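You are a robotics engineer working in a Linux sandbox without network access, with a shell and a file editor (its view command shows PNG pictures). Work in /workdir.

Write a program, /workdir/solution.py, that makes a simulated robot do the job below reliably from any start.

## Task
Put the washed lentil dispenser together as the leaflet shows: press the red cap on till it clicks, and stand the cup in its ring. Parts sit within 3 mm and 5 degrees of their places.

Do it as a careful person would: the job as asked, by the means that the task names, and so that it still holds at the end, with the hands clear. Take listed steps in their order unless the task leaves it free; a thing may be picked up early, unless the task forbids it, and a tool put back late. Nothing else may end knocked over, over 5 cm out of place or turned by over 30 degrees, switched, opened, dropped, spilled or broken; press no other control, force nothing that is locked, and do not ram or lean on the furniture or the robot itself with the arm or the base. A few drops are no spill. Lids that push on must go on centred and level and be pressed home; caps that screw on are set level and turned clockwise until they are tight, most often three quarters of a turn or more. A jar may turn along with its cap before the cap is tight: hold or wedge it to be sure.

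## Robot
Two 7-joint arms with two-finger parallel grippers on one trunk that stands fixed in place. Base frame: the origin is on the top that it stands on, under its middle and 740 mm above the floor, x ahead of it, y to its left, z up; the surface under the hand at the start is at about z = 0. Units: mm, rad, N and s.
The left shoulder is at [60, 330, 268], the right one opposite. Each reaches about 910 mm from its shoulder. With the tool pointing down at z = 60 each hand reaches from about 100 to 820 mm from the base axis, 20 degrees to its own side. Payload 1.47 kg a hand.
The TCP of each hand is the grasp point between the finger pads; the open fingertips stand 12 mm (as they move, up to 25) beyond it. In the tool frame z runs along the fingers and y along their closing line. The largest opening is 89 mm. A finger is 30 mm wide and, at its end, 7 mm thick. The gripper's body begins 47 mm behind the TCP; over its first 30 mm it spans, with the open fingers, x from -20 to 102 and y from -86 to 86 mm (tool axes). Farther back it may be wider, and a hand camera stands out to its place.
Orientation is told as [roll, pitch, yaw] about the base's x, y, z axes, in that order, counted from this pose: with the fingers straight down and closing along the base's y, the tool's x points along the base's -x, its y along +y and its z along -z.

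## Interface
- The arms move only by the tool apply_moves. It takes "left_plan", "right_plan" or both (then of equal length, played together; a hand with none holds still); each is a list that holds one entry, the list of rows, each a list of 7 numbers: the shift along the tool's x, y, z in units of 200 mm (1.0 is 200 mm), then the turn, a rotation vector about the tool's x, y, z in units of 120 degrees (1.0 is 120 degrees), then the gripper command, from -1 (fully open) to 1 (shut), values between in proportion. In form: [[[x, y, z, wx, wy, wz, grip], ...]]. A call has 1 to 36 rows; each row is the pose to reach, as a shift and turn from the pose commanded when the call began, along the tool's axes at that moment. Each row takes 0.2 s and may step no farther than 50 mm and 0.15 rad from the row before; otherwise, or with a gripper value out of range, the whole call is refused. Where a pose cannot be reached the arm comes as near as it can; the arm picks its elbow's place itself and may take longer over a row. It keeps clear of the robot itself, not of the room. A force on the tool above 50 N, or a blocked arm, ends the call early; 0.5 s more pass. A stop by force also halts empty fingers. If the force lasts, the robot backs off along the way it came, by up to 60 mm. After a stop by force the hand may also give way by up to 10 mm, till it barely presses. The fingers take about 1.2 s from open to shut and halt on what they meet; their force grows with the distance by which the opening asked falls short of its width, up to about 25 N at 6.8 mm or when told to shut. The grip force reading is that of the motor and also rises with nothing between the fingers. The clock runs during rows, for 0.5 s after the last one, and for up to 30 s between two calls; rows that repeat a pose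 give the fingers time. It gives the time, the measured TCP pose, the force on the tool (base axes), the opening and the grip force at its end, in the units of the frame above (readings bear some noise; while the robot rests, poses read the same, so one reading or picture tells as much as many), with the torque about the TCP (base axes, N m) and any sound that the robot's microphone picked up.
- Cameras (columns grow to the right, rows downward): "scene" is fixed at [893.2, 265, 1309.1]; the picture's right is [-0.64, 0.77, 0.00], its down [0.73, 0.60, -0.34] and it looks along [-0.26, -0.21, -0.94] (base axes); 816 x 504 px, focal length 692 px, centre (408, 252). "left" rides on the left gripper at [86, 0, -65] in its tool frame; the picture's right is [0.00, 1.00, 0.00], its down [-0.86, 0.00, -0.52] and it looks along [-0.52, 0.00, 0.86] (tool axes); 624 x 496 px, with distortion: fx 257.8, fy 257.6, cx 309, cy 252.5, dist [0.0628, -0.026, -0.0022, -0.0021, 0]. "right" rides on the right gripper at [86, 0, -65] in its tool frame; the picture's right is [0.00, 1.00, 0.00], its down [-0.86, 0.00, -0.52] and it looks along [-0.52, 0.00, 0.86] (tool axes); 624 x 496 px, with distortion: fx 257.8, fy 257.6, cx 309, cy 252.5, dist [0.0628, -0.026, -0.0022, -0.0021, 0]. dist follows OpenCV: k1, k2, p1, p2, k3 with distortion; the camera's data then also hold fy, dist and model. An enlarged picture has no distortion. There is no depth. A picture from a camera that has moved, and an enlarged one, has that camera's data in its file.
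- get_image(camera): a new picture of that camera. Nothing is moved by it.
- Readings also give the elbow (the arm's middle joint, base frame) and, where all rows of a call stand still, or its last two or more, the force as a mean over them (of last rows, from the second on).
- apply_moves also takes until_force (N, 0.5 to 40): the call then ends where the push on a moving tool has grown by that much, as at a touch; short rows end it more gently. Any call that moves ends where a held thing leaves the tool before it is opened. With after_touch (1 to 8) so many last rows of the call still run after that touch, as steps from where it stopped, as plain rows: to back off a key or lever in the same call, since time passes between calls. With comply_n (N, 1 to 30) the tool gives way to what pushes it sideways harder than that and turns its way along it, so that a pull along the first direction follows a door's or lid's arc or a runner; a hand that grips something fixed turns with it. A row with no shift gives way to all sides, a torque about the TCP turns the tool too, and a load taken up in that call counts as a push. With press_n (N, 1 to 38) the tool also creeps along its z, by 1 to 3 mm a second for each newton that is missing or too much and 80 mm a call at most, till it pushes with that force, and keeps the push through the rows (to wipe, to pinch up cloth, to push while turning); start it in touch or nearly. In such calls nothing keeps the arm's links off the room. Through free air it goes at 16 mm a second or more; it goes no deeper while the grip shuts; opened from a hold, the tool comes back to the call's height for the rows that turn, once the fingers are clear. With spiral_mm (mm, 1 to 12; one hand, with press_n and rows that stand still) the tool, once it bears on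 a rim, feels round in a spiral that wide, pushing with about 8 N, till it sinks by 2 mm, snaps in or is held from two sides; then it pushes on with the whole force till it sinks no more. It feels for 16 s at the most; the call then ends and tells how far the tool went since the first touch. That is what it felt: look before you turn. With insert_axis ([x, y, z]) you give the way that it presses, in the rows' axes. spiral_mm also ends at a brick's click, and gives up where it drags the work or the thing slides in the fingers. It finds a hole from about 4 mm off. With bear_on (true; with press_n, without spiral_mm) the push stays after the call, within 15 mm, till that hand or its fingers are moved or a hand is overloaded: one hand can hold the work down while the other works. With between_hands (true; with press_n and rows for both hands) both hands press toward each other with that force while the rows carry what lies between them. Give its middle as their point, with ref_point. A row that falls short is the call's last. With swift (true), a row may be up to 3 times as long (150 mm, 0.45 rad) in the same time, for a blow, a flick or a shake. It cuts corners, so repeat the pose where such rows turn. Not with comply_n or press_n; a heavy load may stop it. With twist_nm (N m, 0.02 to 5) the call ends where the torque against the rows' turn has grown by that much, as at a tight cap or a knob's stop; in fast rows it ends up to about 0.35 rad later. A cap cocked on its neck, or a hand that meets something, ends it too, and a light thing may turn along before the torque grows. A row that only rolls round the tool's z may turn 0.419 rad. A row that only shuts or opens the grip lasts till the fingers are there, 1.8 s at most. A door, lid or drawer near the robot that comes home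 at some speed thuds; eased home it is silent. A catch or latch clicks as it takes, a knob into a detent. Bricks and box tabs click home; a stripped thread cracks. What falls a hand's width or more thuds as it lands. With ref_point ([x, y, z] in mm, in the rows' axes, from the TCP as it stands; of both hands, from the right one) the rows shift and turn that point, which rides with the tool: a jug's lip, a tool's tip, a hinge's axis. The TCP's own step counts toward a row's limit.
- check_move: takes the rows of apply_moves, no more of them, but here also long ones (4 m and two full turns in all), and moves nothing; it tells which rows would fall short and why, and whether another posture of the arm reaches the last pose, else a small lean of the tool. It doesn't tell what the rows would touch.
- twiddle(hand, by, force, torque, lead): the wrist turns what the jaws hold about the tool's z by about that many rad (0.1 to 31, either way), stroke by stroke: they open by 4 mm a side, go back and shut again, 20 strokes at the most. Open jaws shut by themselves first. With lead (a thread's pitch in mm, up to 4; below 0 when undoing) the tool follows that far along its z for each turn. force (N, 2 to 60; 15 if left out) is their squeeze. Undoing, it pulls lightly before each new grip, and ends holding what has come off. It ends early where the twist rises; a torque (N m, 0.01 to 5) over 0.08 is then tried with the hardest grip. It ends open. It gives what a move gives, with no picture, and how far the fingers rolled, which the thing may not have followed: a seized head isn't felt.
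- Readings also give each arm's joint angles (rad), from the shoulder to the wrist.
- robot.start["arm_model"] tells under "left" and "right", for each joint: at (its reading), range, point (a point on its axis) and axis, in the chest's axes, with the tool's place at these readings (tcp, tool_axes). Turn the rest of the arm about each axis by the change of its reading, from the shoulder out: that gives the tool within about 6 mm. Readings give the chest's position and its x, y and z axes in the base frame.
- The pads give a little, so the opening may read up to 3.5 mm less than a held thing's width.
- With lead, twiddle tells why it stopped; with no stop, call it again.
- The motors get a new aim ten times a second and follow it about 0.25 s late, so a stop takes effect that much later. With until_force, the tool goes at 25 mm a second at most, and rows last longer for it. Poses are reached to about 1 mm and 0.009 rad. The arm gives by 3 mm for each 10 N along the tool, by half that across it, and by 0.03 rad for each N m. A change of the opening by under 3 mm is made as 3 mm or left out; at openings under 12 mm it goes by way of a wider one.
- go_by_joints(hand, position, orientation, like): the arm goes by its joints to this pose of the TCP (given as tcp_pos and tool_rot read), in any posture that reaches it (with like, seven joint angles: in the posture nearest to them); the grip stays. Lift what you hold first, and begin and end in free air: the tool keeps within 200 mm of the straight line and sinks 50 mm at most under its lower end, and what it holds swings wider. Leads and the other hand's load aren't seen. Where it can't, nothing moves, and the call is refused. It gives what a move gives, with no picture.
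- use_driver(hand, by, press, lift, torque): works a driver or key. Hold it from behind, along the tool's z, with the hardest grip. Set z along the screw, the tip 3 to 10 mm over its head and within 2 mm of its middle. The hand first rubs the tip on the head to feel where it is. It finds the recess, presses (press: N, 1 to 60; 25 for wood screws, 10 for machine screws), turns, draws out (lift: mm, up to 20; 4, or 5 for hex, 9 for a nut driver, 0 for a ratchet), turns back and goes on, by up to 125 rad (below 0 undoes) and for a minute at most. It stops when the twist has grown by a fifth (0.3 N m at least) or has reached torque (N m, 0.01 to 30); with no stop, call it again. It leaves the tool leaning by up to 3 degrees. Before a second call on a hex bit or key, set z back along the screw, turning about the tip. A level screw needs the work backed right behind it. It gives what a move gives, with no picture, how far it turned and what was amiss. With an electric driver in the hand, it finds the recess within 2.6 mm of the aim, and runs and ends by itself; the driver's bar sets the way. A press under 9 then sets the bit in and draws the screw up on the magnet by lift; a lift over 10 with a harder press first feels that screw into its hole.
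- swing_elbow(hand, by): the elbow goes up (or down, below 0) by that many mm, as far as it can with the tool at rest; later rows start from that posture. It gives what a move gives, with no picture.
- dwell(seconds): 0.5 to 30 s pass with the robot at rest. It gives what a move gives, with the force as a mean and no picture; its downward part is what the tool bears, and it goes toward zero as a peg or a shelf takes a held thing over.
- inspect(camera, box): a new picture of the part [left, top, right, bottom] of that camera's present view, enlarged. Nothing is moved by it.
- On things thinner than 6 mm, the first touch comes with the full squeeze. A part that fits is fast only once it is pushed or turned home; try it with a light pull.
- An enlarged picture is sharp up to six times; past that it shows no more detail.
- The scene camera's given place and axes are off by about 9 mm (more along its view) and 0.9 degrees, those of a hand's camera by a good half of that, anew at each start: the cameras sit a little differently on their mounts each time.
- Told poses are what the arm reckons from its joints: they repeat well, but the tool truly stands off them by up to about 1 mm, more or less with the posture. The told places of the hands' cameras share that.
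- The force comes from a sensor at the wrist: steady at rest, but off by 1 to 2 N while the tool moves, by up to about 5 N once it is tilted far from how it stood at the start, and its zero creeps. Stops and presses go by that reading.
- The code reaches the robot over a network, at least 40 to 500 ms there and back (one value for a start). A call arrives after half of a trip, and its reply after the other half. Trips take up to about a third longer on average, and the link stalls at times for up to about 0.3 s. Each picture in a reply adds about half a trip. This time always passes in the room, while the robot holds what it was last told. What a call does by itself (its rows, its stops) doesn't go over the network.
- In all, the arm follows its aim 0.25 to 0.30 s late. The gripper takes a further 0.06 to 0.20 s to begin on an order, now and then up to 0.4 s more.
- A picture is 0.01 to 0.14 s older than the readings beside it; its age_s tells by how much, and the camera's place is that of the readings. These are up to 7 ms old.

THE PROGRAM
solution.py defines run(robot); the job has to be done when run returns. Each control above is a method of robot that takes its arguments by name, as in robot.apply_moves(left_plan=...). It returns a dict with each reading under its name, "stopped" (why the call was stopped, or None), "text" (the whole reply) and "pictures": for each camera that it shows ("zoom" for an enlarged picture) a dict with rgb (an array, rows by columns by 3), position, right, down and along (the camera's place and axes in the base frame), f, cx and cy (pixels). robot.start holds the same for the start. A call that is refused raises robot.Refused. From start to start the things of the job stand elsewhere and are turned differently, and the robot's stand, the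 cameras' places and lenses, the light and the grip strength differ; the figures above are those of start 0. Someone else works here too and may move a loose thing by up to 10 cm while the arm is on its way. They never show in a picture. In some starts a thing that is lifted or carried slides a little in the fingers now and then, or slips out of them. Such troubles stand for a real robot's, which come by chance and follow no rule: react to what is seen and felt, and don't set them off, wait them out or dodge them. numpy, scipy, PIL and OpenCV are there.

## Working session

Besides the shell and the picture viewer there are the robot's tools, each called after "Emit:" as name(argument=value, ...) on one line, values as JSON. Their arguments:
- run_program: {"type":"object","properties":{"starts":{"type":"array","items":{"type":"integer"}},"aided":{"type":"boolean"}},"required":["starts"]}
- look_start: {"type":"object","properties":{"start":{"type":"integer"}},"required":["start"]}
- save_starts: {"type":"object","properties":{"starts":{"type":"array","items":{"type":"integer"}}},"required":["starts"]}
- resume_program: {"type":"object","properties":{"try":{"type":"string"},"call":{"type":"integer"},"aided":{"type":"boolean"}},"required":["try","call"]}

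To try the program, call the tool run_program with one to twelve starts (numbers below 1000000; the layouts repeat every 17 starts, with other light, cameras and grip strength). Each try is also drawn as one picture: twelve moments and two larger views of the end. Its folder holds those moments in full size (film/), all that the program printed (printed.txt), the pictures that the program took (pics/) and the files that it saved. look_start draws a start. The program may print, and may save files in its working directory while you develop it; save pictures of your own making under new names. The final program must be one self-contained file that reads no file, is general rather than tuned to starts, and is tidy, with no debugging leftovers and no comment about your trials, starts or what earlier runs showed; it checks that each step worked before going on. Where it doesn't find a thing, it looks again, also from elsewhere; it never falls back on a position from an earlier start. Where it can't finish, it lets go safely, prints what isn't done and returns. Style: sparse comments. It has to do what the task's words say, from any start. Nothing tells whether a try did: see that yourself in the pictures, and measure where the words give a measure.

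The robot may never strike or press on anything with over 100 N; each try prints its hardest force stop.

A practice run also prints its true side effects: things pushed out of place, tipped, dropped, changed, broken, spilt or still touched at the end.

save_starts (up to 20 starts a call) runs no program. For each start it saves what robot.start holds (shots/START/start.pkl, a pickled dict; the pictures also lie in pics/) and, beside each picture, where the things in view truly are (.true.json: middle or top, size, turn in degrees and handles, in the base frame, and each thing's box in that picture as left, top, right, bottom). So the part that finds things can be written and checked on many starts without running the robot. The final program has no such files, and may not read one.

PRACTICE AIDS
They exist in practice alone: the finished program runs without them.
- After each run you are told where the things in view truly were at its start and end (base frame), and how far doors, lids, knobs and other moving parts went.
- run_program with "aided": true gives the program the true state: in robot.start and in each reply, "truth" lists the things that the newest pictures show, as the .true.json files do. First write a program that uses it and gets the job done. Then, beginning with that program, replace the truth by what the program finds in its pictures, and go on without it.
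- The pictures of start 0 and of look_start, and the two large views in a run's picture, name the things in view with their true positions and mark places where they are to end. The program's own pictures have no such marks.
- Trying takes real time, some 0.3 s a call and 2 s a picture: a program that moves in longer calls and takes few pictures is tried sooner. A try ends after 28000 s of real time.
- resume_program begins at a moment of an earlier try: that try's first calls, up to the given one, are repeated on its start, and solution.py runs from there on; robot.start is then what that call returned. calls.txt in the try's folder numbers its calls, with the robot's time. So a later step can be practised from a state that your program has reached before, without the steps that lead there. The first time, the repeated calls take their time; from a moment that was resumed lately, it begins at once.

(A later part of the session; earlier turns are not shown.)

```bash
cd /workdir/dev; cat g_eyes.py g_job.py x_log.py
```

```text
# ---------------------------------------------------------------- looking

LIKELY, POSSIBLE = 0.3, 0.22
STAR = np.r_[np.eye(3), -np.eye(3)]


def around(name, T, margin=12.0):
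    """Corners of a box round the thing."""
    shape = SHAPES[name]
    return apply(T, list(product(*zip(shape.low - margin, shape.high + margin))))


class Eyes:
    """Keeps the places of things up to date with the hands' cameras."""

    def __init__(self, world, arms):
        self.world, self.places, self.arms = world, world.places, arms

    def arm_for(self, point):
        return min(self.arms, key=lambda arm: norm(point - arm.chain.shoulder) + 1000 * bool(arm.held))

    def overview(self, arm, centre):
        """Two wide pictures of the table round a point, from two sides, and then six close ones."""
        arm.other.park()
        views = []
        for side in (-17, 17):
            arm.visit([arm.aimed(downward(azimuth, pitch, side * arm.outward), centre, distance)
                       for azimuth in (0, arm.azimuth(centre)) for distance in (520, 450) for pitch in (31, 38)])
            views.append(arm.look(centre + square(230, 350, 0)))
        return views + [arm.look(centre + (x, y, 0) + square(110, 120, 0)) for x in (-105, 105) for y in (-225, 0, 225)]

    def pick_out(self, name, overviews):
        """The best match among the spots of the thing's colour."""
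        kind, best = KINDS[name], Match(None, POSSIBLE, 0, None)
        spots = colour_spots(name, [view for views in overviews for view in views[:2]], self.places)
        for upset, spot in product((False, True)[:1 + bool(kind.upset)], spots):
            views = [view for views in overviews for view in views if view.shows(spot[None])[0]]
            if views and best.quality < kind.sure:
                match = best_match(name, spot, views[-4:], self.world.covers(pose(spot)), upset)
                best = max(best, match, key=lambda one: one.quality)
        return best

    def search(self, name):
        """Finds a thing anew: near its last place, then all over the table."""
        last = self.places.pop(name, at(480))[:3, 3]
        best = Match(None, POSSIBLE, 0, None)
        for x, y in (np.clip(last[:2], (420, -400), (560, 400)), (530, 290), (530, -290), (400, 0)):
            centre = np.array([x, y, 20.0])
            match = self.pick_out(name, [self.overview(self.arm_for(centre), centre)])
            best = max(best, match, key=lambda one: one.quality)
            if best.quality > KINDS[name].sure - 0.05:
                break
        if best.T is None:
            raise Setback(f"the {name} is nowhere to be seen")
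        self.places[name] = best.T

    def survey(self):
        overviews = [self.overview(arm, np.array([530, 290 * arm.outward, 20.0])) for arm in self.arms]
        self.note("stand", max((self.pick_out("stand", [views]) for views in overviews), key=lambda one: one.quality))
        for arm, views in list(zip(self.arms, overviews))[::-1]:
            self.calibrate(arm)
            for view in views:
                view.T = view.told @ arm.correction
        centre = np.array([190, 0, 130])
        arm.visit([arm.aimed(downward(azimuth, pitch), centre, distance)
                   for distance in (500, 450) for pitch in (-15, 0) for azimuth in (0, -30, 30, 60, -60)])
        self.note("leaflet", best_match("leaflet", centre, [arm.look(centre + 270 * STAR)], {}))
        self.note("basket", best_match("basket", np.array([305, -590, 80]), overviews[0][:2], {}))
        for name in ("sieve", "wheel", "cup", "cap", "tray", "axle", "lid", "housing", "hopper"):
            self.note(name, self.pick_out(name, overviews))
        for arm, views in zip(self.arms, overviews):
            self.note(f"{arm.side} board", self.pick_out(f"{arm.side} board", [views[:2]]))
        for name in {"wheel", "axle", "cap"} & set(self.places):
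            T = self.places[name]
            self.places[name + " rest"] = pose(T[:3, 3]) @ turn(Z, heading(T[:3, 0]))

    def note(self, name, match):
        if match.quality > POSSIBLE:
            self.places[name] = match.T

    def calibrate(self, arm):
        """Measures how the hand's camera sits on its mount, from four views of the stand."""
        arm.other.park()
        stand, views = self.places["stand"], []
        middle = apply(stand, SHAPES["stand"].centre)
        for swing, pitch, side in ((0, 40, 0), (100, 0, 0), (0, 5, 22), (-100, 0, 0)):
            arm.visit([arm.aimed(downward(arm.azimuth(middle) + swing + extra, pitch + lean, side), middle, distance)
                       for lean in (0, 15) for distance in (330, 380) for extra in (0, 15, -15, -0.3 * swing)])
            views.append(arm.look(around("stand", stand, 20)))
        for mm, degrees in ((11, 2), (3, 1), (1.5, 0.5)):
            matches = [fit("stand", stand, [view], {}, mm, degrees) for view in views]
            correction, stand = mount_correction(views, matches)
            for view in views:
                view.T = view.told @ correction
        if not all(match.quality > LIKELY and near(match.T, stand, 3, 1) for match in matches):
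            self.search("stand")
            raise Setback("the views of the stand disagree")
        arm.correction, self.places["stand"] = correction, stand

    def see(self, arm, name, guess, mm, degrees, view=None, axes=np.eye(3)):
        """The pose of a thing that should be near the guess."""
        view = view or arm.look(around(name, guess))
        covers = self.world.covers(guess) | ({arm.held: arm.T @ arm.hold} if arm.held else {})
        match = fit(name, guess, [view], covers, mm, degrees, axes)
        if match.quality < POSSIBLE:
            raise Missing(name)
        return match.T

    def see_held(self, arm, view=None, slack=1.0):
        """Measures how the part sits between the fingers."""
        mm, degrees = slack * np.array([[5, 2.5, 5], [3, 8, 3]])
        arm.hold = inv(arm.T) @ self.see(arm, arm.held, arm.T @ arm.hold, mm, degrees, view, arm.T[:3, :3])

    def see_stand(self, arm):
        """Measures the stand's place; the fitted parts go with it."""
        old = self.places["stand"]
        new = self.see(arm, "stand", old, (5, 5, 1.5), (0.1, 0.1, 3))
        for name in ("stand", *self.world.fitted):
            self.places[name] = new @ inv(old) @ self.places[name]

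    def see_seat(self, arm):
        """Measures the held part and what it goes on in one picture, and gives the seat."""
        mate = SEATS[arm.held].mate
        view = arm.look(np.r_[around(arm.held, arm.T @ arm.hold, 6), around(mate, self.places[mate], 6)])
        self.see_held(arm, view, 0.5)
        tilt = 0.1 if mate == "stand" else 0.5
        return self.see(arm, mate, self.places[mate], (2.5, 2.5, 1.5), (tilt, tilt, 1.5), view) @ SEATS[arm.held].T


# ---------------------------------------------------------------- the job

class Job:
    def __init__(self, robot):
        self.link, self.world = Link(robot), World()
        self.places, self.fitted = self.world.places, self.world.fitted
        self.arms = [Arm(self.link, self.world, side) for side in ("right", "left")]
        self.arms[0].other, self.arms[1].other = self.arms[::-1]
        self.eyes = Eyes(self.world, self.arms)
        self.grips = all_grips()

    def seat(self, name):
        return self.places[SEATS[name].mate] @ SEATS[name].T

    def fits(self, arm, name, grips):
        ways = ways_to_fit(arm, name, self.seat(name), grips)
        if name == "cap":
            backings = ways_to_push(arm.other, self.places["axle"] @ at(22))
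            ways = [way._replace(cost=with_backing(way, backings)[0]) for way in ways]
        return [way for way in ways if way.cost < np.inf]

    def plan(self, name):
        """A way to take the part, and a way to set it down for another grip if it can't go straight to its seat."""
        grips = self.grips[name]
        takes = [way for arm in self.arms for way in ways_to_take(arm, name, [self.places[name]], grips)]
        fits = [way for arm in self.arms for way in self.fits(arm, name, grips)]
        direct = cheapest(followed(takes, fits))
        if direct:
            return direct, None
        spots = free_places(self.world, name)
        retakes = followed([way for arm in self.arms for way in ways_to_take(arm, name, spots, used(fits, arm))], fits)
        for retake in sorted(retakes, key=lambda way: way.cost)[:12]:
            downs = [way for arm in self.arms for way in ways_to_take(arm, name, [retake.part], used(takes, arm))]
            take = cheapest(followed(takes, downs))
            if take:
                return take, cheapest(way for way in downs if way.arm is take.arm and way.grip is take.grip)
        raise Setback(f"no grip takes the {name} to its seat")

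    def take(self, name, way):
        arm, grip, part = way.arm, way.grip, way.part
        arm.other.park()
        arm.grip(grip.opening)
        arm.travel(way.postures[0])
        for back in (85, 35, 0):
            part = self.places[name] = self.eyes.see(arm, name, part, 4, 4)
            if not near(part, way.part, 10, 15):
                raise Setback(f"the {name} has moved")
            if back:
                arm.glide(part @ grip.T @ at(z=-back))
        arm.settle(part @ grip.T @ at(z=-35))
        arm.move(part @ grip.T, 3, until_force=6)
        if not near(arm.T, part @ grip.T, 3, 2):
            raise Setback(f"the fingers met something on their way to the {name}")
        part = self.places[name] = self.eyes.see(arm, name, part, 2, 2)
        arm.grip(0)
        arm.held, arm.hold, arm.pinch = name, inv(arm.T) @ self.places.pop(name), grip
        arm.glide(at(z=20) @ arm.T, 4)
        arm.glide(at(z=120) @ arm.T, 20)
        self.eyes.see_held(arm)

    def let_go(self, arm):
        self.places[arm.held] = arm.T @ arm.hold
        arm.held = None
        arm.grip(arm.pinch.opening)
        arm.glide(arm.T @ at(z=-25), 5)
        arm.glide(arm.T @ at(z=-60), 20)

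    def set_down(self, way):
        arm = way.arm
        arm.travel(way.postures[-1])
        self.eyes.see_held(arm)
        goal = way.part @ inv(arm.hold)
        arm.glide(at(z=12) @ goal)
        arm.move(at(z=-1.5) @ goal, 1.5, until_force=5)
        self.let_go(arm)
        arm.rise()

    def line_up(self, arm, S, offset):
        for _ in range(3):
            seat = self.eyes.see_seat(arm)
            goal = seat @ pose(offset) @ S @ inv(arm.hold)
            there = near(arm.T @ arm.hold, seat @ pose(offset) @ S, 1, 0.7)
            arm.settle(goal)
            if there:
                break
        return seat

    def back_knob(self, way):
        """Sets the other hand's shut fingers on the knob's face."""
        arm = way.arm.other
        backing = with_backing(way, ways_to_push(arm, self.places["axle"] @ at(22)))[1]
        way.arm.park()
        arm.grip(0)
        arm.travel(backing.postures[0])
        self.eyes.see_stand(arm)
        for out in (18, 5, 0):
            self.places["axle"] = self.eyes.see(arm, "axle", self.places["axle"], 2, 1)
            arm.settle(finger_on(self.places["axle"] @ at(22 + out), backing.part))

    def press_cap(self, arm, axis):
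        backer = arm.other
        anchor = backer.T[:3, 3]
        for _ in range(20):
            give = (backer.T[:3, 3] - anchor) @ axis
            steps = {arm: 0.7 * axis, backer: -np.clip(give, 0, 1.5) * axis}
            reply = self.link.call("apply_moves", **{f"{one.side}_plan": one.rows([pose(step) @ one.T] * 3)
                                                     for one, step in steps.items()})
            print("press", arm.T[:3, 3] @ axis, arm.force @ axis, backer.T[:3, 3] @ axis, backer.force @ axis)
            if "click" in reply["text"] or -arm.force @ axis > 33:
                print(reply["text"])
                break
        steps = {one: one.force * 0.15 for one in (arm, backer)}
        self.link.call("apply_moves", **{f"{one.side}_plan": one.rows([pose(step) @ one.T] * 3) for one, step in steps.items()})

    def install(self, arm):
        name = arm.held
        way = cheapest(self.fits(arm, name, [arm.pinch._replace(T=inv(arm.hold))]))
        if not way:
            raise Setback(f"this grip does not take the {name} to its seat")
        if name == "cap":
            self.back_knob(way)
        arm.travel(way.postures[0])
        self.eyes.see_held(arm)
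        self.eyes.see_stand(arm)
        seat = self.seat(name)
        arm.settle(seat @ pose(way.offsets[0]) @ way.part @ inv(arm.hold))
        for offset in way.offsets[1:]:
            arm.glide(seat @ pose(offset) @ way.part @ inv(arm.hold), 10)
            seat = self.line_up(arm, way.part, offset)
        home = seat @ way.part @ inv(arm.hold)
        if name == "tray":
            arm.settle(seat @ at(*way.offsets[-1][:2], 2.5) @ way.part @ inv(arm.hold))
            arm.move(at(z=2.5) @ home, 4, until_force=8, comply_n=3)
            home = at(z=-2.5) @ arm.T
        arm.move(home, 1.5, until_force=5)
        if name == "cap":
            self.eyes.see_seat(arm)
            self.press_cap(arm, seat[:3, 0])
        seat = self.eyes.see_seat(arm)
        print(name, "before release", apart(seat @ way.part, arm.T @ arm.hold))
        self.let_go(arm)
        self.fitted.append(name)
        self.eyes.see_stand(arm)
        self.places[name] = self.eyes.see(arm, name, self.places[name], 3, 3)
        arm.rise()
        if name == "cap":
            arm.park()
            arm.other.glide(pose(18 * seat[:3, 0]) @ arm.other.T)
            arm.other.rise()

    def do(self, name):
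        for _ in range(5):
            try:
                if name not in self.places:
                    self.eyes.search(name)
                take, down = self.plan(name)
                self.take(name, take)
                if not down:
                    return self.install(take.arm)
                self.set_down(down)
            except Missing as missing:
                if any(arm.held for arm in self.arms):
                    raise
                for arm in self.arms:
                    arm.rise()
                self.eyes.search(missing.name)


def run(robot):
    job = Job(robot)
    job.eyes.survey()
    for name in list(SEATS)[len(job.fitted):]:
        job.do(name)


# ======== development logging
import pickle, time, traceback, os, sys
np.set_printoptions(suppress=True,precision=1,linewidth=170)
NAMES={'stand':'dispenser stand','tray':'drip tray','housing':'wheel housing','wheel':'paddle wheel','axle':'knob axle','cap':'axle cap','hopper':'lentil hopper','sieve':'stone sieve','lid':'hopper lid','cup':'portion cup','leaflet':'dispenser leaflet','left board':'wheel board','right board':'hopper board','basket':'clothes basket'}
_L=dict(n=0,pic=0,truth={},clock=0,t0=time.process_time(),job=None)
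_f=open('log.txt','w')
def log(*a): _print('%d'%_L['n'],*a,file=_f,flush=True)
_print=print
def say(*a): log('PRINT',*a);_print(*a)
def _v(v): return ','.join('%g'%(round(float(x),1)+0) for x in v)
def _d(A,B):
    d=difference(A,B);return '%s|%s'%(_v(d[:3]),_v(np.degrees(d[3:])))
_call=Link.call
def call(self,control,**k):
    try: r=_call(self,control,**k)
    except Setback as e: log('REFUSED',e);raise
    _L['n']+=1;_L['clock']=r.get('clock',_L['clock'])
    for t in r.get('truth',[]) or []: _L['truth'][t['name']]=t
    if control=='apply_moves':
        o={a:b for a,b in k.items() if 'plan' not in a}
        for s in('left','right'):
            if s+'_plan' in k and (o or r['stopped'] or not np.any(np.abs(np.array(k[s+'_plan'][0])[:,:6])>1e-6)) and len(k)-len(o)==1:
                log('  move',s,len(k[s+'_plan'][0]),o,'->',_v(r[s+'_tcp_pos']),'F',_v(r[s+'_wrist_force']),'gap',r[s+'_finger_gap'],r['stopped'] or '')
    if any(w in r['text'] for w in('ound','click','thud')): log('  TEXT',[l for l in r['text'].split('\n') if any(w in l for w in('ound','click','thud'))])
    if r['stopped'] and control!='apply_moves': log('  STOP',control,r['stopped'])
    return r
Link.call=call
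_look=Arm.look
def look(self,points):
    v=_look(self,points);v.n=_L['n'];v.pic=self.link.reading['pictures']['zoom'];return v
Arm.look=look
def _truth(n,T):
    t=_L['truth'].get(NAMES[n])
    if not t or T is None: return ''
    return 'err %s y %.1f/%d t %.1f/%d'%(_v(apply(T,SHAPES[n].centre)-t['centre']),heading(T[:3,0]),t['yaw'],angle(T[:3,2],Z),t['tilt'])
def _overlay(v,n,T,tag):
    if not hasattr(v,'im'): v.im=np.ascontiguousarray((v.rgb[...,::-1]*255).astype(np.uint8))
    P,D,ok=SHAPES[n].outline(apply(inv(T),v.eye));P=apply(T,P)
    for u in v.project(P[ok&v.shows(P)]): cv2.circle(v.im,tuple(int(q) for q in u*8),8,(255,0,255) if tag else (0,255,255),-1,cv2.LINE_AA,3)
    cv2.imwrite('o%04d.jpg'%v.n,v.im,[cv2.IMWRITE_JPEG_QUALITY,85])
_fit=fit
def fit(name,guess,views,covers,*a):
    m=_fit(name,guess,views,covers,*a)
    if sys._getframe(1).f_code.co_name=='see':
        j=_L['job'];held=any(x.held==name for x in j.arms)
        log('see',name,'held' if held else '','q %.2f seen %.2f'%(m.quality,m.seen),'d',_d(guess,m.T),_truth(name,m.T))
        _overlay(views[-1],name,m.T,held)
    return m
_bm=best_match
def best_match(name,spot,views,covers,upset=False):
    m=_bm(name,spot,views,covers,upset);log('match',name,spot,'upset' if upset else '',len(views),'q %.2f seen %.2f'%(m.quality,m.seen),_truth(name,m.T));return m
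def _wrap(cls,name,show):
    f=getattr(cls,name)
    def g(self,*a,**k):
        try: r=f(self,*a,**k)
        except Setback as e: log(name,'SETBACK',e);raise
        show(self,r,*a);return r
    setattr(cls,name,g)
def _way(w): return w and '%s cost %.1f grip %s z %s lean %.0f'%(w.arm.side,w.cost,w.grip.T[:3,3],w.grip.T[:3,2],angle(w.tools[1][:3,2],-Z))
_wrap(Eyes,'calibrate',lambda s,r,arm:log('calibrated',arm.side,_d(np.eye(4),arm.correction),_truth('stand',s.places['stand'])))
_wrap(Job,'plan',lambda s,r,name:log('PLAN',name,_way(r[0]),'DOWN',r[1] and r[1].part[:3,3]))
def _save(s,r,*a):
    j=_L['job'];pickle.dump(dict(places=dict(j.places),fitted=list(j.fitted),cor=[x.correction for x in j.arms],open=[x.opening for x in j.arms],held=[(x.held,x.hold,x.pinch and tuple(x.pinch)) for x in j.arms]),open('state%04d.pkl'%_L['n'],'wb'));log('STATE',j.fitted,a)
_wrap(Eyes,'survey',_save);_wrap(Job,'do',_save)
_init=Job.__init__
def init(self,robot):
    _init(self,robot);_L['job']=self
    if os.path.exists('/workdir/dev/resume.pkl') and robot.start['clock']>1:
        d=pickle.load(open('/workdir/dev/resume.pkl','rb'));self.places.update(d['places']);self.fitted+=d['fitted']
        for x,c,o,h in zip(self.arms,d['cor'],d['open'],d['held']): x.correction,x.opening=c,o;x.held,x.hold,x.pinch=h[0],h[1],h[2] and Grip(*h[2])
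        self.eyes.survey=lambda:None
Job.__init__=init
_run=run
def run(robot):
    globals()['print']=say
    try: _run(robot)
    except Exception: log(traceback.format_exc());_print(traceback.format_exc().strip().split('\n')[-1][-200:])
    log('END');_print('calls',_L['n'],'clock',_L['clock'],'cpu %.0f'%(time.process_time()-_L['t0']))
```

```bash
cd /workdir/dev; cat c_view.py c_vision.py d_grips.py d_kin.py; cat lg; ls /workdir/runs
```

```text
# ---------------------------------------------------------------- pictures

def camera_pose(picture):
    axes = np.array([picture["right"], picture["down"], picture["along"]], float).T
    return pose(picture["position"], rot(rotvec(axes)))


class View:
    """A pinhole picture and the place of its camera."""

    def __init__(self, picture, correction, hand=None):
        self.told = camera_pose(picture)
        self.T = self.told @ correction
        self.f, self.middle = picture["f"], np.array([picture["cx"], picture["cy"]])
        self.rgb = np.asarray(picture["rgb"], np.float32)[..., :3] / 255
        self.smooth = cv2.GaussianBlur(np.sqrt(self.rgb), (0, 0), 0.8)
        self.size = np.array(self.rgb.shape[1::-1])
        self.hand = hand

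    @property
    def eye(self):
        return self.T[:3, 3]

    def project(self, points):
        local = (points - self.eye) @ self.T[:3, :3]
        return self.f * local[..., :2] / np.maximum(local[..., 2:], 1) + self.middle

    def scale(self, points):
        """Pixels per mm."""
        return self.f / np.maximum((points - self.eye) @ self.T[:3, 2], 1)

    def on_level(self, pixels, z):
        rays = np.insert((pixels - self.middle) / self.f, 2, 1, axis=-1) @ self.T[:3, :3].T
        return self.eye + rays * (z - self.eye[2]) / np.minimum(rays[..., 2:], -1e-3)

    def shows(self, points):
        pixels = self.project(points)
        inside = ((pixels > 2) & (pixels < self.size - 3)).all(-1)
        if self.hand is None:
            return inside
        to_balls = self.hand[:, :3] - self.eye
        edge = np.sqrt(np.maximum(norm(to_balls) ** 2 - (self.hand[:, 3] + 1.2) ** 2, 0))
        behind = (unit(points - self.eye) @ to_balls.T > edge) & (norm(points - self.eye)[..., None] > edge)
        return inside & ~behind.any(-1)

    def edges(self, points, along, reach):
        """The three clearest edges across each point: offsets in mm, weights, and the way an offset is measured."""
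        pixels, scale = self.project(points), self.scale(points)
        tangent = self.project(points + 0.1 * along) - pixels
        usable = norm(tangent) > 0.02 * scale
        tangent = unit(tangent)
        normal = tangent[:, ::-1] * (1, -1)
        stride = max(0.6, np.median(scale) * reach / 40)
        count = int(reach * np.median(scale) / stride) + 3
        steps = stride * np.arange(-count, count + 1)
        profile = 0
        for slide in np.linspace(-1, 1, 5) * np.clip(np.median(scale), 1.5, 5):
            spots = np.float32(pixels[:, None] + normal[:, None] * steps[:, None] + tangent[:, None] * slide)
            profile = profile + cv2.remap(self.smooth, spots, None, cv2.INTER_LINEAR, borderMode=cv2.BORDER_REPLICATE)
        slope = norm(profile[:, 2:] - profile[:, :-2]) / 10
        before, here, after = slope[:, :-2], slope[:, 1:-1], slope[:, 2:]
        peaks = np.where((here > before) & (here >= after), here, 0)
        offsets = steps[2:-2] + 0.5 * stride * (before - after) / np.minimum(before - 2 * here + after, -1e-9)
        peaks = np.clip(peaks - 1.5 * np.percentile(slope, 30, axis=1, keepdims=True) - 0.001, 0, None)
        weights = peaks / (peaks + 0.006) * usable[:, None]
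        best = np.argsort(-weights / (1 + (steps[2:-2] / steps[-1]) ** 2), axis=1)[:, :3]
        lean = (normal * (pixels - self.middle)).sum(1) / self.f
        return (np.take_along_axis(offsets, best, 1) / scale[:, None], np.take_along_axis(weights, best, 1),
                np.c_[normal, -lean] @ self.T[:3, :3].T)

    def edge_maps(self, point, radius, step):
        """Edge strength round a point for each of eight directions, spread by the search step."""
        scale = self.scale(point)
        shrink = min(1.0, 3 / (step * scale))
        middle, half = self.project(point), 1.2 * radius * scale
        low = np.clip(middle - half, 0, self.size - 12).astype(int)
        high = np.clip(middle + half, low + 12, self.size).astype(int)
        crop = self.smooth[low[1]:high[1], low[0]:high[0]]
        crop = cv2.resize(crop, None, fx=shrink, fy=shrink, interpolation=cv2.INTER_AREA)
        gx, gy = (cv2.Sobel(crop, -1, k, 1 - k) / 8 for k in (1, 0))
        xx, yy, xy = (cv2.blur((a * b).sum(-1), (3, 3)) for a, b in ((gx, gx), (gy, gy), (gx, gy)))
        strength, direction = np.sqrt(np.hypot(xx - yy, 2 * xy)), np.arctan2(2 * xy, xx - yy) / 2
        strength = strength / (strength + 0.012)
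        maps = []
        for k in range(8):
            fitting = np.float32(strength * np.cos(direction - k * np.pi / 8) ** 16)
            fitting = np.clip(fitting - 0.7 * cv2.GaussianBlur(fitting, (0, 0), 5), 0, None)
            maps.append(cv2.GaussianBlur(cv2.dilate(fitting, np.ones((3, 3))), (0, 0), 0.4 * step * scale * shrink))
        return np.array(maps), low, shrink

    def paint(self, colour):
        """How much each pixel looks like the colour; the table's wood sets the shade and the colour cast."""
        logs = np.log(cv2.GaussianBlur(self.rgb, (0, 0), 1.2) + 0.02)
        tones = np.stack([logs[..., 0] - logs[..., 1], logs[..., 2] - logs[..., 1], logs[..., 1]])
        wood = (np.abs(tones[0] - tones[1] - 0.65) < 0.3) & (tones[2] > np.median(tones[2]) - 0.3)
        cast = np.median(tones[:, wood if wood.mean() > 0.05 else ~wood], axis=1) - (0.22, -0.44, 0)
        red, blue, light = tones - np.clip(cast, (-0.08, -0.08, -3), 0.08)[:, None, None]
        plain = ramp(np.abs(red), 0.3, 0.2) * ramp(np.abs(blue + 0.08), 0.27, 0.17)
        if colour == "clear":
            teal = np.float32(-0.85 * red - 0.52 * blue - 0.04)
            ground = np.where((light > -0.8) & (np.abs(teal) < 0.12), teal, 0)
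            coarse = cv2.resize(ground, None, fx=0.125, fy=0.125, interpolation=cv2.INTER_AREA)
            teal = teal - cv2.resize(median_filter(coarse, 21), tuple(self.size))
            return ramp(teal, 0.015, 0.05) * ramp(teal, 0.22, 0.15) * ramp(light, -0.8, -0.5)
        if colour == "white":
            ground = cv2.morphologyEx(np.float32(light), cv2.MORPH_OPEN, np.ones((15, 15)))
            return plain * np.maximum(ramp(light, 0.05, 0.3), ramp(light - ground, 0.15, 0.4) * ramp(light, -0.4, -0.1))
        return {
            "green": ramp(red, -0.12, -0.25) * ramp(blue, 0.15, 0.05),
            "blue": ramp(blue, 0.1, 0.25) * ramp(red, 0, -0.1),
            "orange": ramp(red, 0.35, 0.48) * ramp(blue + 0.5 * red, -0.05, -0.2),
            "red": ramp(red, 0.45, 0.65) * ramp(blue + 0.5 * red, -0.05, 0.1),
            "black": plain * ramp(light, -0.6, -0.95),
            "grey": ramp(red - blue, 0.25, 0.15) * ramp(red, -0.25, -0.15) * ramp(light, -0.8, -0.5),
        }[colour]


def ramp(value, low, high):
    return np.clip((value - low) / (high - low), 0, 1)


def lookup(image, pixels):
    columns, rows = np.moveaxis(np.clip(pixels + 0.5, 0, np.array(image.shape[::-1]) - 1).astype(int), -1, 0)
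    return image[rows, columns]


# ---------------------------------------------------------------- finding things

Match = namedtuple("Match", "T quality seen information")


def edge_rows(name, T, views, covers, reach):
    """Edges near the model's visible ones, and how a small move of the model shifts it across them."""
    rows, shape = [], SHAPES[name]
    for view in views:
        points, along, visible = shape.outline(apply(inv(T), view.eye))
        points, along = apply(T, points), along @ T[:3, :3].T
        visible &= view.shows(points)
        for other, place in covers.items():
            if other != name:
                visible &= ~SHAPES[other].hides(apply(inv(place), points), apply(inv(place), view.eye), 0.3)
        if visible.sum() > 5:
            points = points[visible]
            offsets, weights, across = view.edges(points, along[visible], reach)
            rows.append((offsets, weights, np.c_[across, np.cross(points - T[:3, 3], across)], 1 / view.scale(points)))
    return [np.concatenate(column) for column in zip(*rows)]


def fit(name, guess, views, covers, mm=3.0, degrees=4.0, axes=np.eye(3)):
    """The pose near the guess at which the model's edges lie best on those in the views."""
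    spread = np.r_[np.ones(3) * mm, np.radians(np.ones(3) * degrees)]
    frame = np.kron(np.eye(2), axes)
    prior = frame @ np.diag(spread ** -2) @ frame.T
    wide = np.clip(1.5 * spread[:3].max() + spread[3:].max() * SHAPES[name].radius, 2.5, 25)
    T = guess
    for reach, starts in ((wide, 30), (max(2.5, wide / 3), 12), (2.0, 1)):
        rows = edge_rows(name, T, views, covers, reach)
        if not rows:
            return Match(guess, 0.0, 0, prior)
        offsets, weights, J, pixel = rows
        home, trust = difference(T, guess), np.minimum(1, 0.5 / pixel)
        steps = (RNG.normal(size=(starts, 6)) * spread * 0.7 * reach / wide) @ frame.T
        steps[0] = 0
        for width in np.geomspace(reach / 4, max(0.3, reach / 12), 8):
            misses = offsets - (steps @ J.T)[..., None]
            likely = weights * np.exp(-0.5 * (misses / np.maximum(width, 0.7 * pixel)[:, None]) ** 2)
            shares = likely / (likely.sum(-1, keepdims=True) + 0.15) * weights * trust[:, None]
            information = (J.T * shares.sum(-1)[:, None]) @ J
            pull = (shares * misses).sum(-1) @ J + (home - steps) @ prior
            steps = steps + np.linalg.solve(information + prior, pull[..., None])[..., 0]
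        support = likely.max(-1) @ trust
        best = np.argmax(0.3 * support - 0.5 * (((steps - home) @ prior) * (steps - home)).sum(1))
        T = nudged(T, steps[best])
    return Match(T, support[best] / trust.sum(), len(J) / len(SHAPES[name].samples), information[best])


def sweep(name, poses, spot, span, views, count=5):
    """The best few of these poses, each tried at all places round the spot."""
    shape = SHAPES[name]
    step = np.clip(shape.radius / 20, 1.2, 7)
    grid = np.arange(-span, span + step / 2, step)
    shifts = np.array([(x, y, 0) for x, y in product(grid, grid) if np.hypot(x, y) <= span])
    poses = at(*spot[:2]) @ poses
    middle = apply(poses, shape.centre).mean(0)
    scores = np.zeros((len(poses), len(shifts)), np.float32)
    for view in views:
        maps, corner, shrink = view.edge_maps(middle, shape.radius + span, step)
        points, along, visible = shape.outline(apply(inv(poses), view.eye), len(shape.samples) // 130 + 1)
        points, along = apply(poses, points), along @ np.swapaxes(poses[:, :3, :3], 1, 2)
        pixels = view.project(points)
        tangent = view.project(points + 0.1 * along) - pixels
        bins = np.round(np.arctan2(tangent[..., 0], -tangent[..., 1]) * 8 / np.pi).astype(int) % 8
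        moves = np.round((view.project(middle + shifts) - view.project(middle)) * shrink).astype(int)
        rim = np.abs(moves).max() + 1
        maps = np.pad(maps, ((0, 0), (2 * rim, 2 * rim), (2 * rim, 2 * rim)))
        _, height, width = maps.shape
        cells = np.clip((pixels - corner + 0.5) * shrink + 2 * rim, rim, (width - rim, height - rim)).astype(int)
        index = (bins * height + cells[..., 1]) * width + cells[..., 0]
        for k in range(len(poses)):
            scores[k] += maps.ravel()[index[k, visible[k], None] + moves @ (1, width)].mean(0)
    found = []
    for k in np.argsort(-scores.max(1))[:60]:
        T = pose(shifts[scores[k].argmax()]) @ poses[k]
        if len(found) < count and not any(near(T, other, 3 * step, 14) for other in found):
            found.append(T)
    return found


def resting_poses(name, upset=False):
    """Poses round the origin in which the thing can lie, level or tipped on a board's edge."""
    shape, kind = SHAPES[name], KINDS[name]
    attitudes = kind.upset if upset else kind.usual
    yaw_step = np.clip(350 / shape.radius, 2, 12)
    poses = []
    for attitude in attitudes:
        yaws = np.arange(0, 360 if upset else kind.yaws, yaw_step)
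        for tip in [np.eye(4)] + [turn(rot(Z * k * np.pi / 2) @ X, kind.tip) for k in range(4 if kind.tip else 0)]:
            T = tip @ attitude @ pose(-shape.centre)
            T = at(z=5 * (name in SEATS) - apply(T, shape.corners)[:, 2].min()) @ T
            poses += [turn(Z, yaw) @ T for yaw in yaws]
    return np.array(poses)


def colour_spots(name, views, places, count=4):
    """Free places on the table where the wide views show a patch of the thing's colour and size."""
    kind = KINDS[name]
    spots = np.stack(np.meshgrid(np.arange(60, 780, 4.0), np.arange(-760, 700, 4.0), [kind.height]), -1)[:, :, 0]
    total, seen = np.zeros((2, *spots.shape[:2]), np.float32)
    others = {other: place for other, place in places.items() if other in KINDS and other != name
              and "board" not in other and "board" not in name}
    for view in views:
        shown = view.shows(spots)
        for other, place in others.items():
            outline = cv2.convexHull(np.int32(view.project(apply(place, SHAPES[other].corners)).clip(-5000, 5000)))
            shown &= lookup(cv2.fillConvexPoly(np.zeros(view.size[::-1]), outline, 1), view.project(spots)) == 0
        total += lookup(view.paint(kind.colour), view.project(spots)) * shown
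        seen += shown
    patch = total / np.maximum(seen, 1)
    size = kind.patch / 8
    patch = cv2.GaussianBlur(patch, (0, 0), 0.6 * size) - 0.9 * cv2.GaussianBlur(patch, (0, 0), 1.6 * size)
    found = []
    while len(found) < count and patch.max() > 0.02:
        found.append(spots.reshape(-1, 3)[patch.argmax()])
        patch[norm(spots - found[-1]) < 0.8 * kind.patch + 15] = 0
    return found


def best_match(name, spot, views, covers, upset=False):
    """The best pose of the thing round the spot, whichever way it is turned."""
    loose = name in SEATS
    slack = (max(4, SHAPES[name].radius / 15), 6) if loose else ((8, 8, 3), (0.3, 0.3, 2))
    found = sweep(name, resting_poses(name, upset), spot, KINDS[name].span, views)
    return max((fit(name, T, views, covers, *slack) for T in found), key=lambda match: match.quality)


def mount_correction(views, matches):
    """The camera's offset from its told place, such that all views put the thing in one place on the table."""
    posture_noise = np.diag([0.1] * 3 + [2e-6] * 3)
    roots = [np.linalg.cholesky(inv(inv(m.information + 1e-3 * np.eye(6)) + posture_noise)).T for m in matches]
    seen = [inv(view.T) @ match.T for view, match in zip(views, matches)]

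    def misses(x):
        correction, T = nudged(LEVEL, x[:6]), nudged(matches[0].T, x[6:])
        rows = [root @ difference(view.told @ correction @ S, T) for view, S, root in zip(views, seen, roots)]
        return np.concatenate(rows + [x[:6] / (4, 4, 8, 0.01, 0.01, 0.01), T[2, [0, 1, 3]] / (0.003, 0.003, 1.5)])

    x = least_squares(misses, np.zeros(12), x_scale=[1, 1, 1, 0.003, 0.003, 0.003] * 2).x
    return nudged(LEVEL, x[:6]), nudged(matches[0].T, x[6:])


# ---------------------------------------------------------------- grips

Grip = namedtuple("Grip", "T width opening cost")
BACK_OFF = at(z=-85)


def pinches(name, centre, closing, approach, width, reaches, leans, slides=(0,), play=18, cost=0.0):
    """Grips round one closing line: the deepest one for each lean and slide that clears the part itself."""
    found, opening = [], min(width + play, OPEN)
    balls = np.concatenate([hand_balls(width + 3)] + [hand_balls(opening) - (0, 0, back, 0) for back in (0, 12, 30)])
    for lean, slide, flip in product(leans, slides, (1, -1)):
        z = rot(closing * np.radians(lean)) @ approach
        x = np.cross(closing, z)
        for k, reach in enumerate(reaches):
            T = pose(centre + x * slide + z * (reach - fingertip(width)), np.array([flip * x, flip * closing, z]).T)
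            if (SHAPES[name].distance(apply(T, balls[:, :3])) > balls[:, 3] + 0.8).all():
                found.append(Grip(T, width, opening, cost + 0.25 * k + abs(lean) / 60 + abs(slide) / 40))
                break
    return found


def all_grips():
    def across(axis, degrees):
        return rot(axis * np.radians(degrees))

    leans, all_round = range(-30, 31, 10), range(-180, 180, 22)
    grips = {
        "tray": pinches("tray", (0, -50.2, 16), X, -Z, 31.5, (4.5, 2), (-10, 0, 10, 20, 30), (-7, 0)),
        "housing": pinches("housing", (0, 0, 68), X, -Z, 54, (12,), leans)
        + pinches("housing", (0, 0, 68), Y, -Z, 70, (12,), leans, cost=0.3),
        "wheel": pinches("wheel", (0, 0, 21), Y, -Z, 2.6, (9, 6), (0, -8, 8), play=14)
        + pinches("wheel", (0, 0, 19), Y, -Z, 2.6, (6, 3), (-90, -65, -45, 45, 65, 90), play=14, cost=1)
        + pinches("wheel", (0, 0, 0), X, -Z, 46, (7,), (0, 22, 45, 68), cost=2),
        "axle": [],
        "cap": pinches("cap", (-9, 0, 0), Y, -Z, 22, (2.3,), (0,), (7.5,), play=14, cost=0.6)
        + pinches("cap", (-10, 0, 0), Y, -Z, 22, (7,), (0, -10, -20), (7, 9), play=14)
        + pinches("cap", (-9, 0, 0), Y, -Z, 22, (5,), all_round, play=14, cost=2)
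        + pinches("cap", (-9, 0, 0), X, -Z, 18, (6,), (0,), play=14, cost=0.5),
        "hopper": pinches("hopper", (40.6, 0, 80), X, -Z, 2.7, (12, 8), range(-60, 61, 15))
        + pinches("hopper", (0, 40.6, 80), Y, -Z, 2.7, (12, 8), range(-60, 61, 15)),
        "sieve": pinches("sieve", (39.6, 0, 16), X, -Z, 8.8, (6, 3), leans, play=14)
        + pinches("sieve", (0, 39.6, 16), Y, -Z, 8.8, (6, 3), leans, play=14),
        "lid": [],
        "cup": pinches("cup", (0, -60, 39), X, -Z, 4.5, (9,), range(-30, 76, 15))
        + pinches("cup", (0, -75, 39), X, -Z, 4.5, (14,), range(5, 31, 5), cost=0.3),
    }
    for closing, width in ((X, 54), (Y, 70)):
        grips["housing"] += pinches("housing", (0, 0, 47), closing, -Z, width, (8, 0, -8), all_round, cost=1.5)
    for roll in range(-30, 46, 15):
        R = across(X, roll)
        grips["axle"] += pinches("axle", (11, 0, 0), R @ Y, -R @ Z, 38, (8, 5), (0,), (-6,), cost=abs(roll) / 60)
        grips["axle"] += pinches("axle", (11, 0, 0), R @ Y, -R @ Z, 38, (5,), (-10, 10, 20, 30), (-7, -10), cost=0.3)
        grips["axle"] += pinches("axle", (11, 0, 0), R @ Y, -R @ Z, 38, (6,), (60, 90, -45), cost=1.5)
        grips["lid"] += pinches("lid", (0, 0, 21), across(Z, roll) @ X, -Z, 24, (8, 5, 2), leans)
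    for yaw in range(0, 180, 30):
        for height in (34, 14):
            grips["cup"] += pinches("cup", (0, 0, height), across(Z, yaw) @ X, -Z, 50, (8,), all_round, cost=0.8)
    return {name: wide + [grip._replace(opening=grip.width + 7, cost=grip.cost + 1) for grip in wide if grip.cost < 1]
            for name, wide in grips.items()}


# ---------------------------------------------------------------- kinematics and free space

OPEN = 88.8


def fingertip(gap):
    """How far the fingertips stand beyond the TCP."""
    return np.sqrt(55 ** 2 - (gap / 2 - 8.9) ** 2) - 30


def mirrored(balls):
    return np.array(balls + [(x, -y, z, r) for x, y, z, r in balls], float)


def finger_balls(gap):
    """The fingers as balls (x, y, z, radius) in the tool frame."""
    tip, half = fingertip(gap), gap / 2
    balls = [(x, half + 3.5, tip - back, 3.5) for x in np.linspace(-11.5, 11.5, 5) for back in (3.5, 10.5)]
    balls += [(x, half + 6.5, tip - back, 6.5) for x in (-8.5, 0, 8.5) for back in (21, 32)]
    return mirrored(balls + [(0, half + 15, tip - 46, 16)])


def hand_balls(gap):
    sides = [(0, gap / 2 + 25, fingertip(gap) - 63, 19), (0, 33, -69, 24), (0, 26, -97, 33), (0, 17, -128, 41),
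             (0, 42, -162, 24)]
    middle = [(0, 0, -69, 24), (0, 0, -162, 45), (-40, 0, -102, 29), (86, 0, -65, 27), (62, 0, -103, 22),
              (0, 0, -205, 50), (0, 0, -255, 52)]
    return np.r_[finger_balls(gap), mirrored(sides), middle]


def load_balls(name, T):
    samples = SHAPES[name].samples
    samples = samples[samples[:, 6] == 0]
    points = np.r_[samples[::len(samples) // 40, :3], SHAPES[name].corners[::len(SHAPES[name].corners) // 20 + 1]]
    return carried(T, np.c_[points, np.zeros(len(points))])


def carried(T, balls):
    points = apply(T, balls[..., :3])
    return np.concatenate([points, np.broadcast_to(balls[..., 3:], points.shape[:-1] + (1,))], axis=-1)


def ball_room(A, b):
    """Least distance between each set of balls in A and the balls b."""
    squares = (A[..., :3] ** 2).sum(-1)[..., None] + (b[:, :3] ** 2).sum(-1) - 2 * A[..., :3] @ b[:, :3].T
    return (np.sqrt(np.abs(squares)) - A[..., 3:] - b[:, 3]).min((-1, -2))


class Chain:
    """An arm's kinematics, for many postures at a time."""

    def __init__(self, model, chest):
        self.zero = np.array(model["at"], float)
        self.low, self.high = np.array(model["range"], float).T
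        self.points = apply(chest, model["point"])
        self.axes = unit(model["axis"]) @ chest[:3, :3].T
        self.tool = chest @ pose(model["tcp"], rot(rotvec(np.array(model["tool_axes"]).T)))
        self.twists = np.zeros((7, 4, 4))
        self.twists[:, :3, :3] = np.cross(np.eye(3), self.axes[:, None])
        self.twists[:, :3, 3] = np.cross(self.points, self.axes)
        self.shoulder = self.points[1]

    def forward(self, q):
        """The tool's pose, and each joint's point and axis."""
        T, points, axes = np.eye(4), [], []
        for k, K in enumerate(self.twists):
            d = (q[..., k] - self.zero[k])[..., None, None]
            T = T @ (np.eye(4) + np.sin(d) * K + (1 - np.cos(d)) * (K @ K))
            points.append(apply(T, self.points[k]))
            axes.append(T[..., :3, :3] @ self.axes[k])
        return T @ self.tool, np.stack(points, -2), np.stack(axes, -2)

    def follow(self, q, goal, rounds=2, damping=1.0):
        """Postures that reach the goals with the least joint motion, and what is left of the way."""
        for k in range(rounds + 1):
            T, points, axes = self.forward(q)
            R = goal[..., :3, :3] @ np.swapaxes(T[..., :3, :3], -1, -2)
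            left = np.concatenate([goal[..., :3, 3] - T[..., :3, 3],
                                   200 * rotvec(R.reshape(-1, 3, 3)).reshape(R.shape[:-1])], -1)
            if k == rounds:
                return q, norm(left)
            J = np.concatenate([np.cross(axes, T[..., None, :3, 3] - points), 200 * axes], -1)
            step = (J @ np.linalg.solve(np.swapaxes(J, -1, -2) @ J + damping * np.eye(6), left[..., None]))[..., 0]
            q = q + step / np.maximum(1, 2 * np.abs(step).max(-1, keepdims=True))

    def postures(self, goals, swivels=(0, -0.5, 0.5, -1.1, 1.1)):
        """For each goal, one posture for each way of holding the elbow."""
        way = goals[:, :3, 3] - 200 * goals[:, :3, 2] - self.shoulder
        up = np.sign(self.axes[0, 2])
        q = np.zeros((len(goals), len(swivels), 7)) + (0, 0.3, 0, 1.6, 0, 1.2, 0)
        q[..., 0] = up * np.arctan2(way[:, 1], way[:, 0])[:, None] - 0.7 * np.array(swivels)
        q[..., 2] = swivels
        R = np.swapaxes(self.forward(q)[0][..., :3, :3], -1, -2) @ goals[:, None, :3, :3]
        roll = np.arctan2(R[..., 1, 0] - R[..., 0, 1], R[..., 0, 0] + R[..., 1, 1])
        q[..., 6] = roll * np.sign(self.axes[6] @ self.tool[:3, 2])
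        q = self.follow(q, goals[:, None], 10, 200.0)[0]
        return (q + np.pi) % (2 * np.pi) - np.pi

    def margin(self, q):
        return np.minimum(q - self.low, self.high - q).min(-1)

    def link_balls(self, q):
        _, p, a = self.forward(q)
        shoulder, top, elbow, wrist = (p[..., k, :] for k in (1, 2, 3, 5))
        forearm = a[..., 4, :] * np.sign(((wrist - elbow) * a[..., 4, :]).sum(-1, keepdims=True))
        points = [shoulder + (top - shoulder) * share for share in (0.5, 0.8)] + [elbow]
        points += [wrist - forearm * back for back in (280, 210, 140, 70, 0)]
        radii = np.broadcast_to([[70], [70], [85], [65], [58], [58], [64], [74]], q.shape[:-1] + (8, 1))
        return np.concatenate([np.stack(points, -2), radii], -1)

    def shoulder_balls(self, q):
        """The upper arm's bulge beside the shoulder joint."""
        _, p, a = self.forward(q)
        upper, aside = unit(p[..., 2, :] - self.shoulder), 68 * a[..., 1, :]
        points = np.stack([self.shoulder + aside + upper * length for length in (0, 50, 100)], -2)
        return np.insert(points, 3, 58, axis=-1)

    def strain(self, q):
        """A cost for postures near joint limits, stretched out or with the elbow far to a side."""
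        margin = self.margin(q)
        cost = 2 * np.clip(0.5 - margin, 0, None) + 2 * np.clip(0.9 - q[..., 3], 0, None)
        cost += np.clip(0.4 - np.abs(q[..., 5]), 0, None) + 0.2 * np.abs(q[..., 2])
        return np.where(margin > 0.12, cost, np.inf)
#!/bin/bash
# lg RUN FROM TO [pattern]
awk -v a=$2 -v b=$3 '$1+0>=a && $1+0<=b' /workdir/runs/$1/log.txt | grep -E "${4:-.}" | grep -v '^[0-9]* match' | cut -c1-${W:-150}
002_start1
003_start0
004_start0
005_start0
006_start7
007_start0
008_start0
009_start0
010_start1
010_start10
010_start11
010_start12
010_start13
010_start16
010_start3
010_start4
010_start5
010_start7
010_start8
010_start9
011_start10
011_start11
012_start10
012_start11
013_start10
013_start11
```

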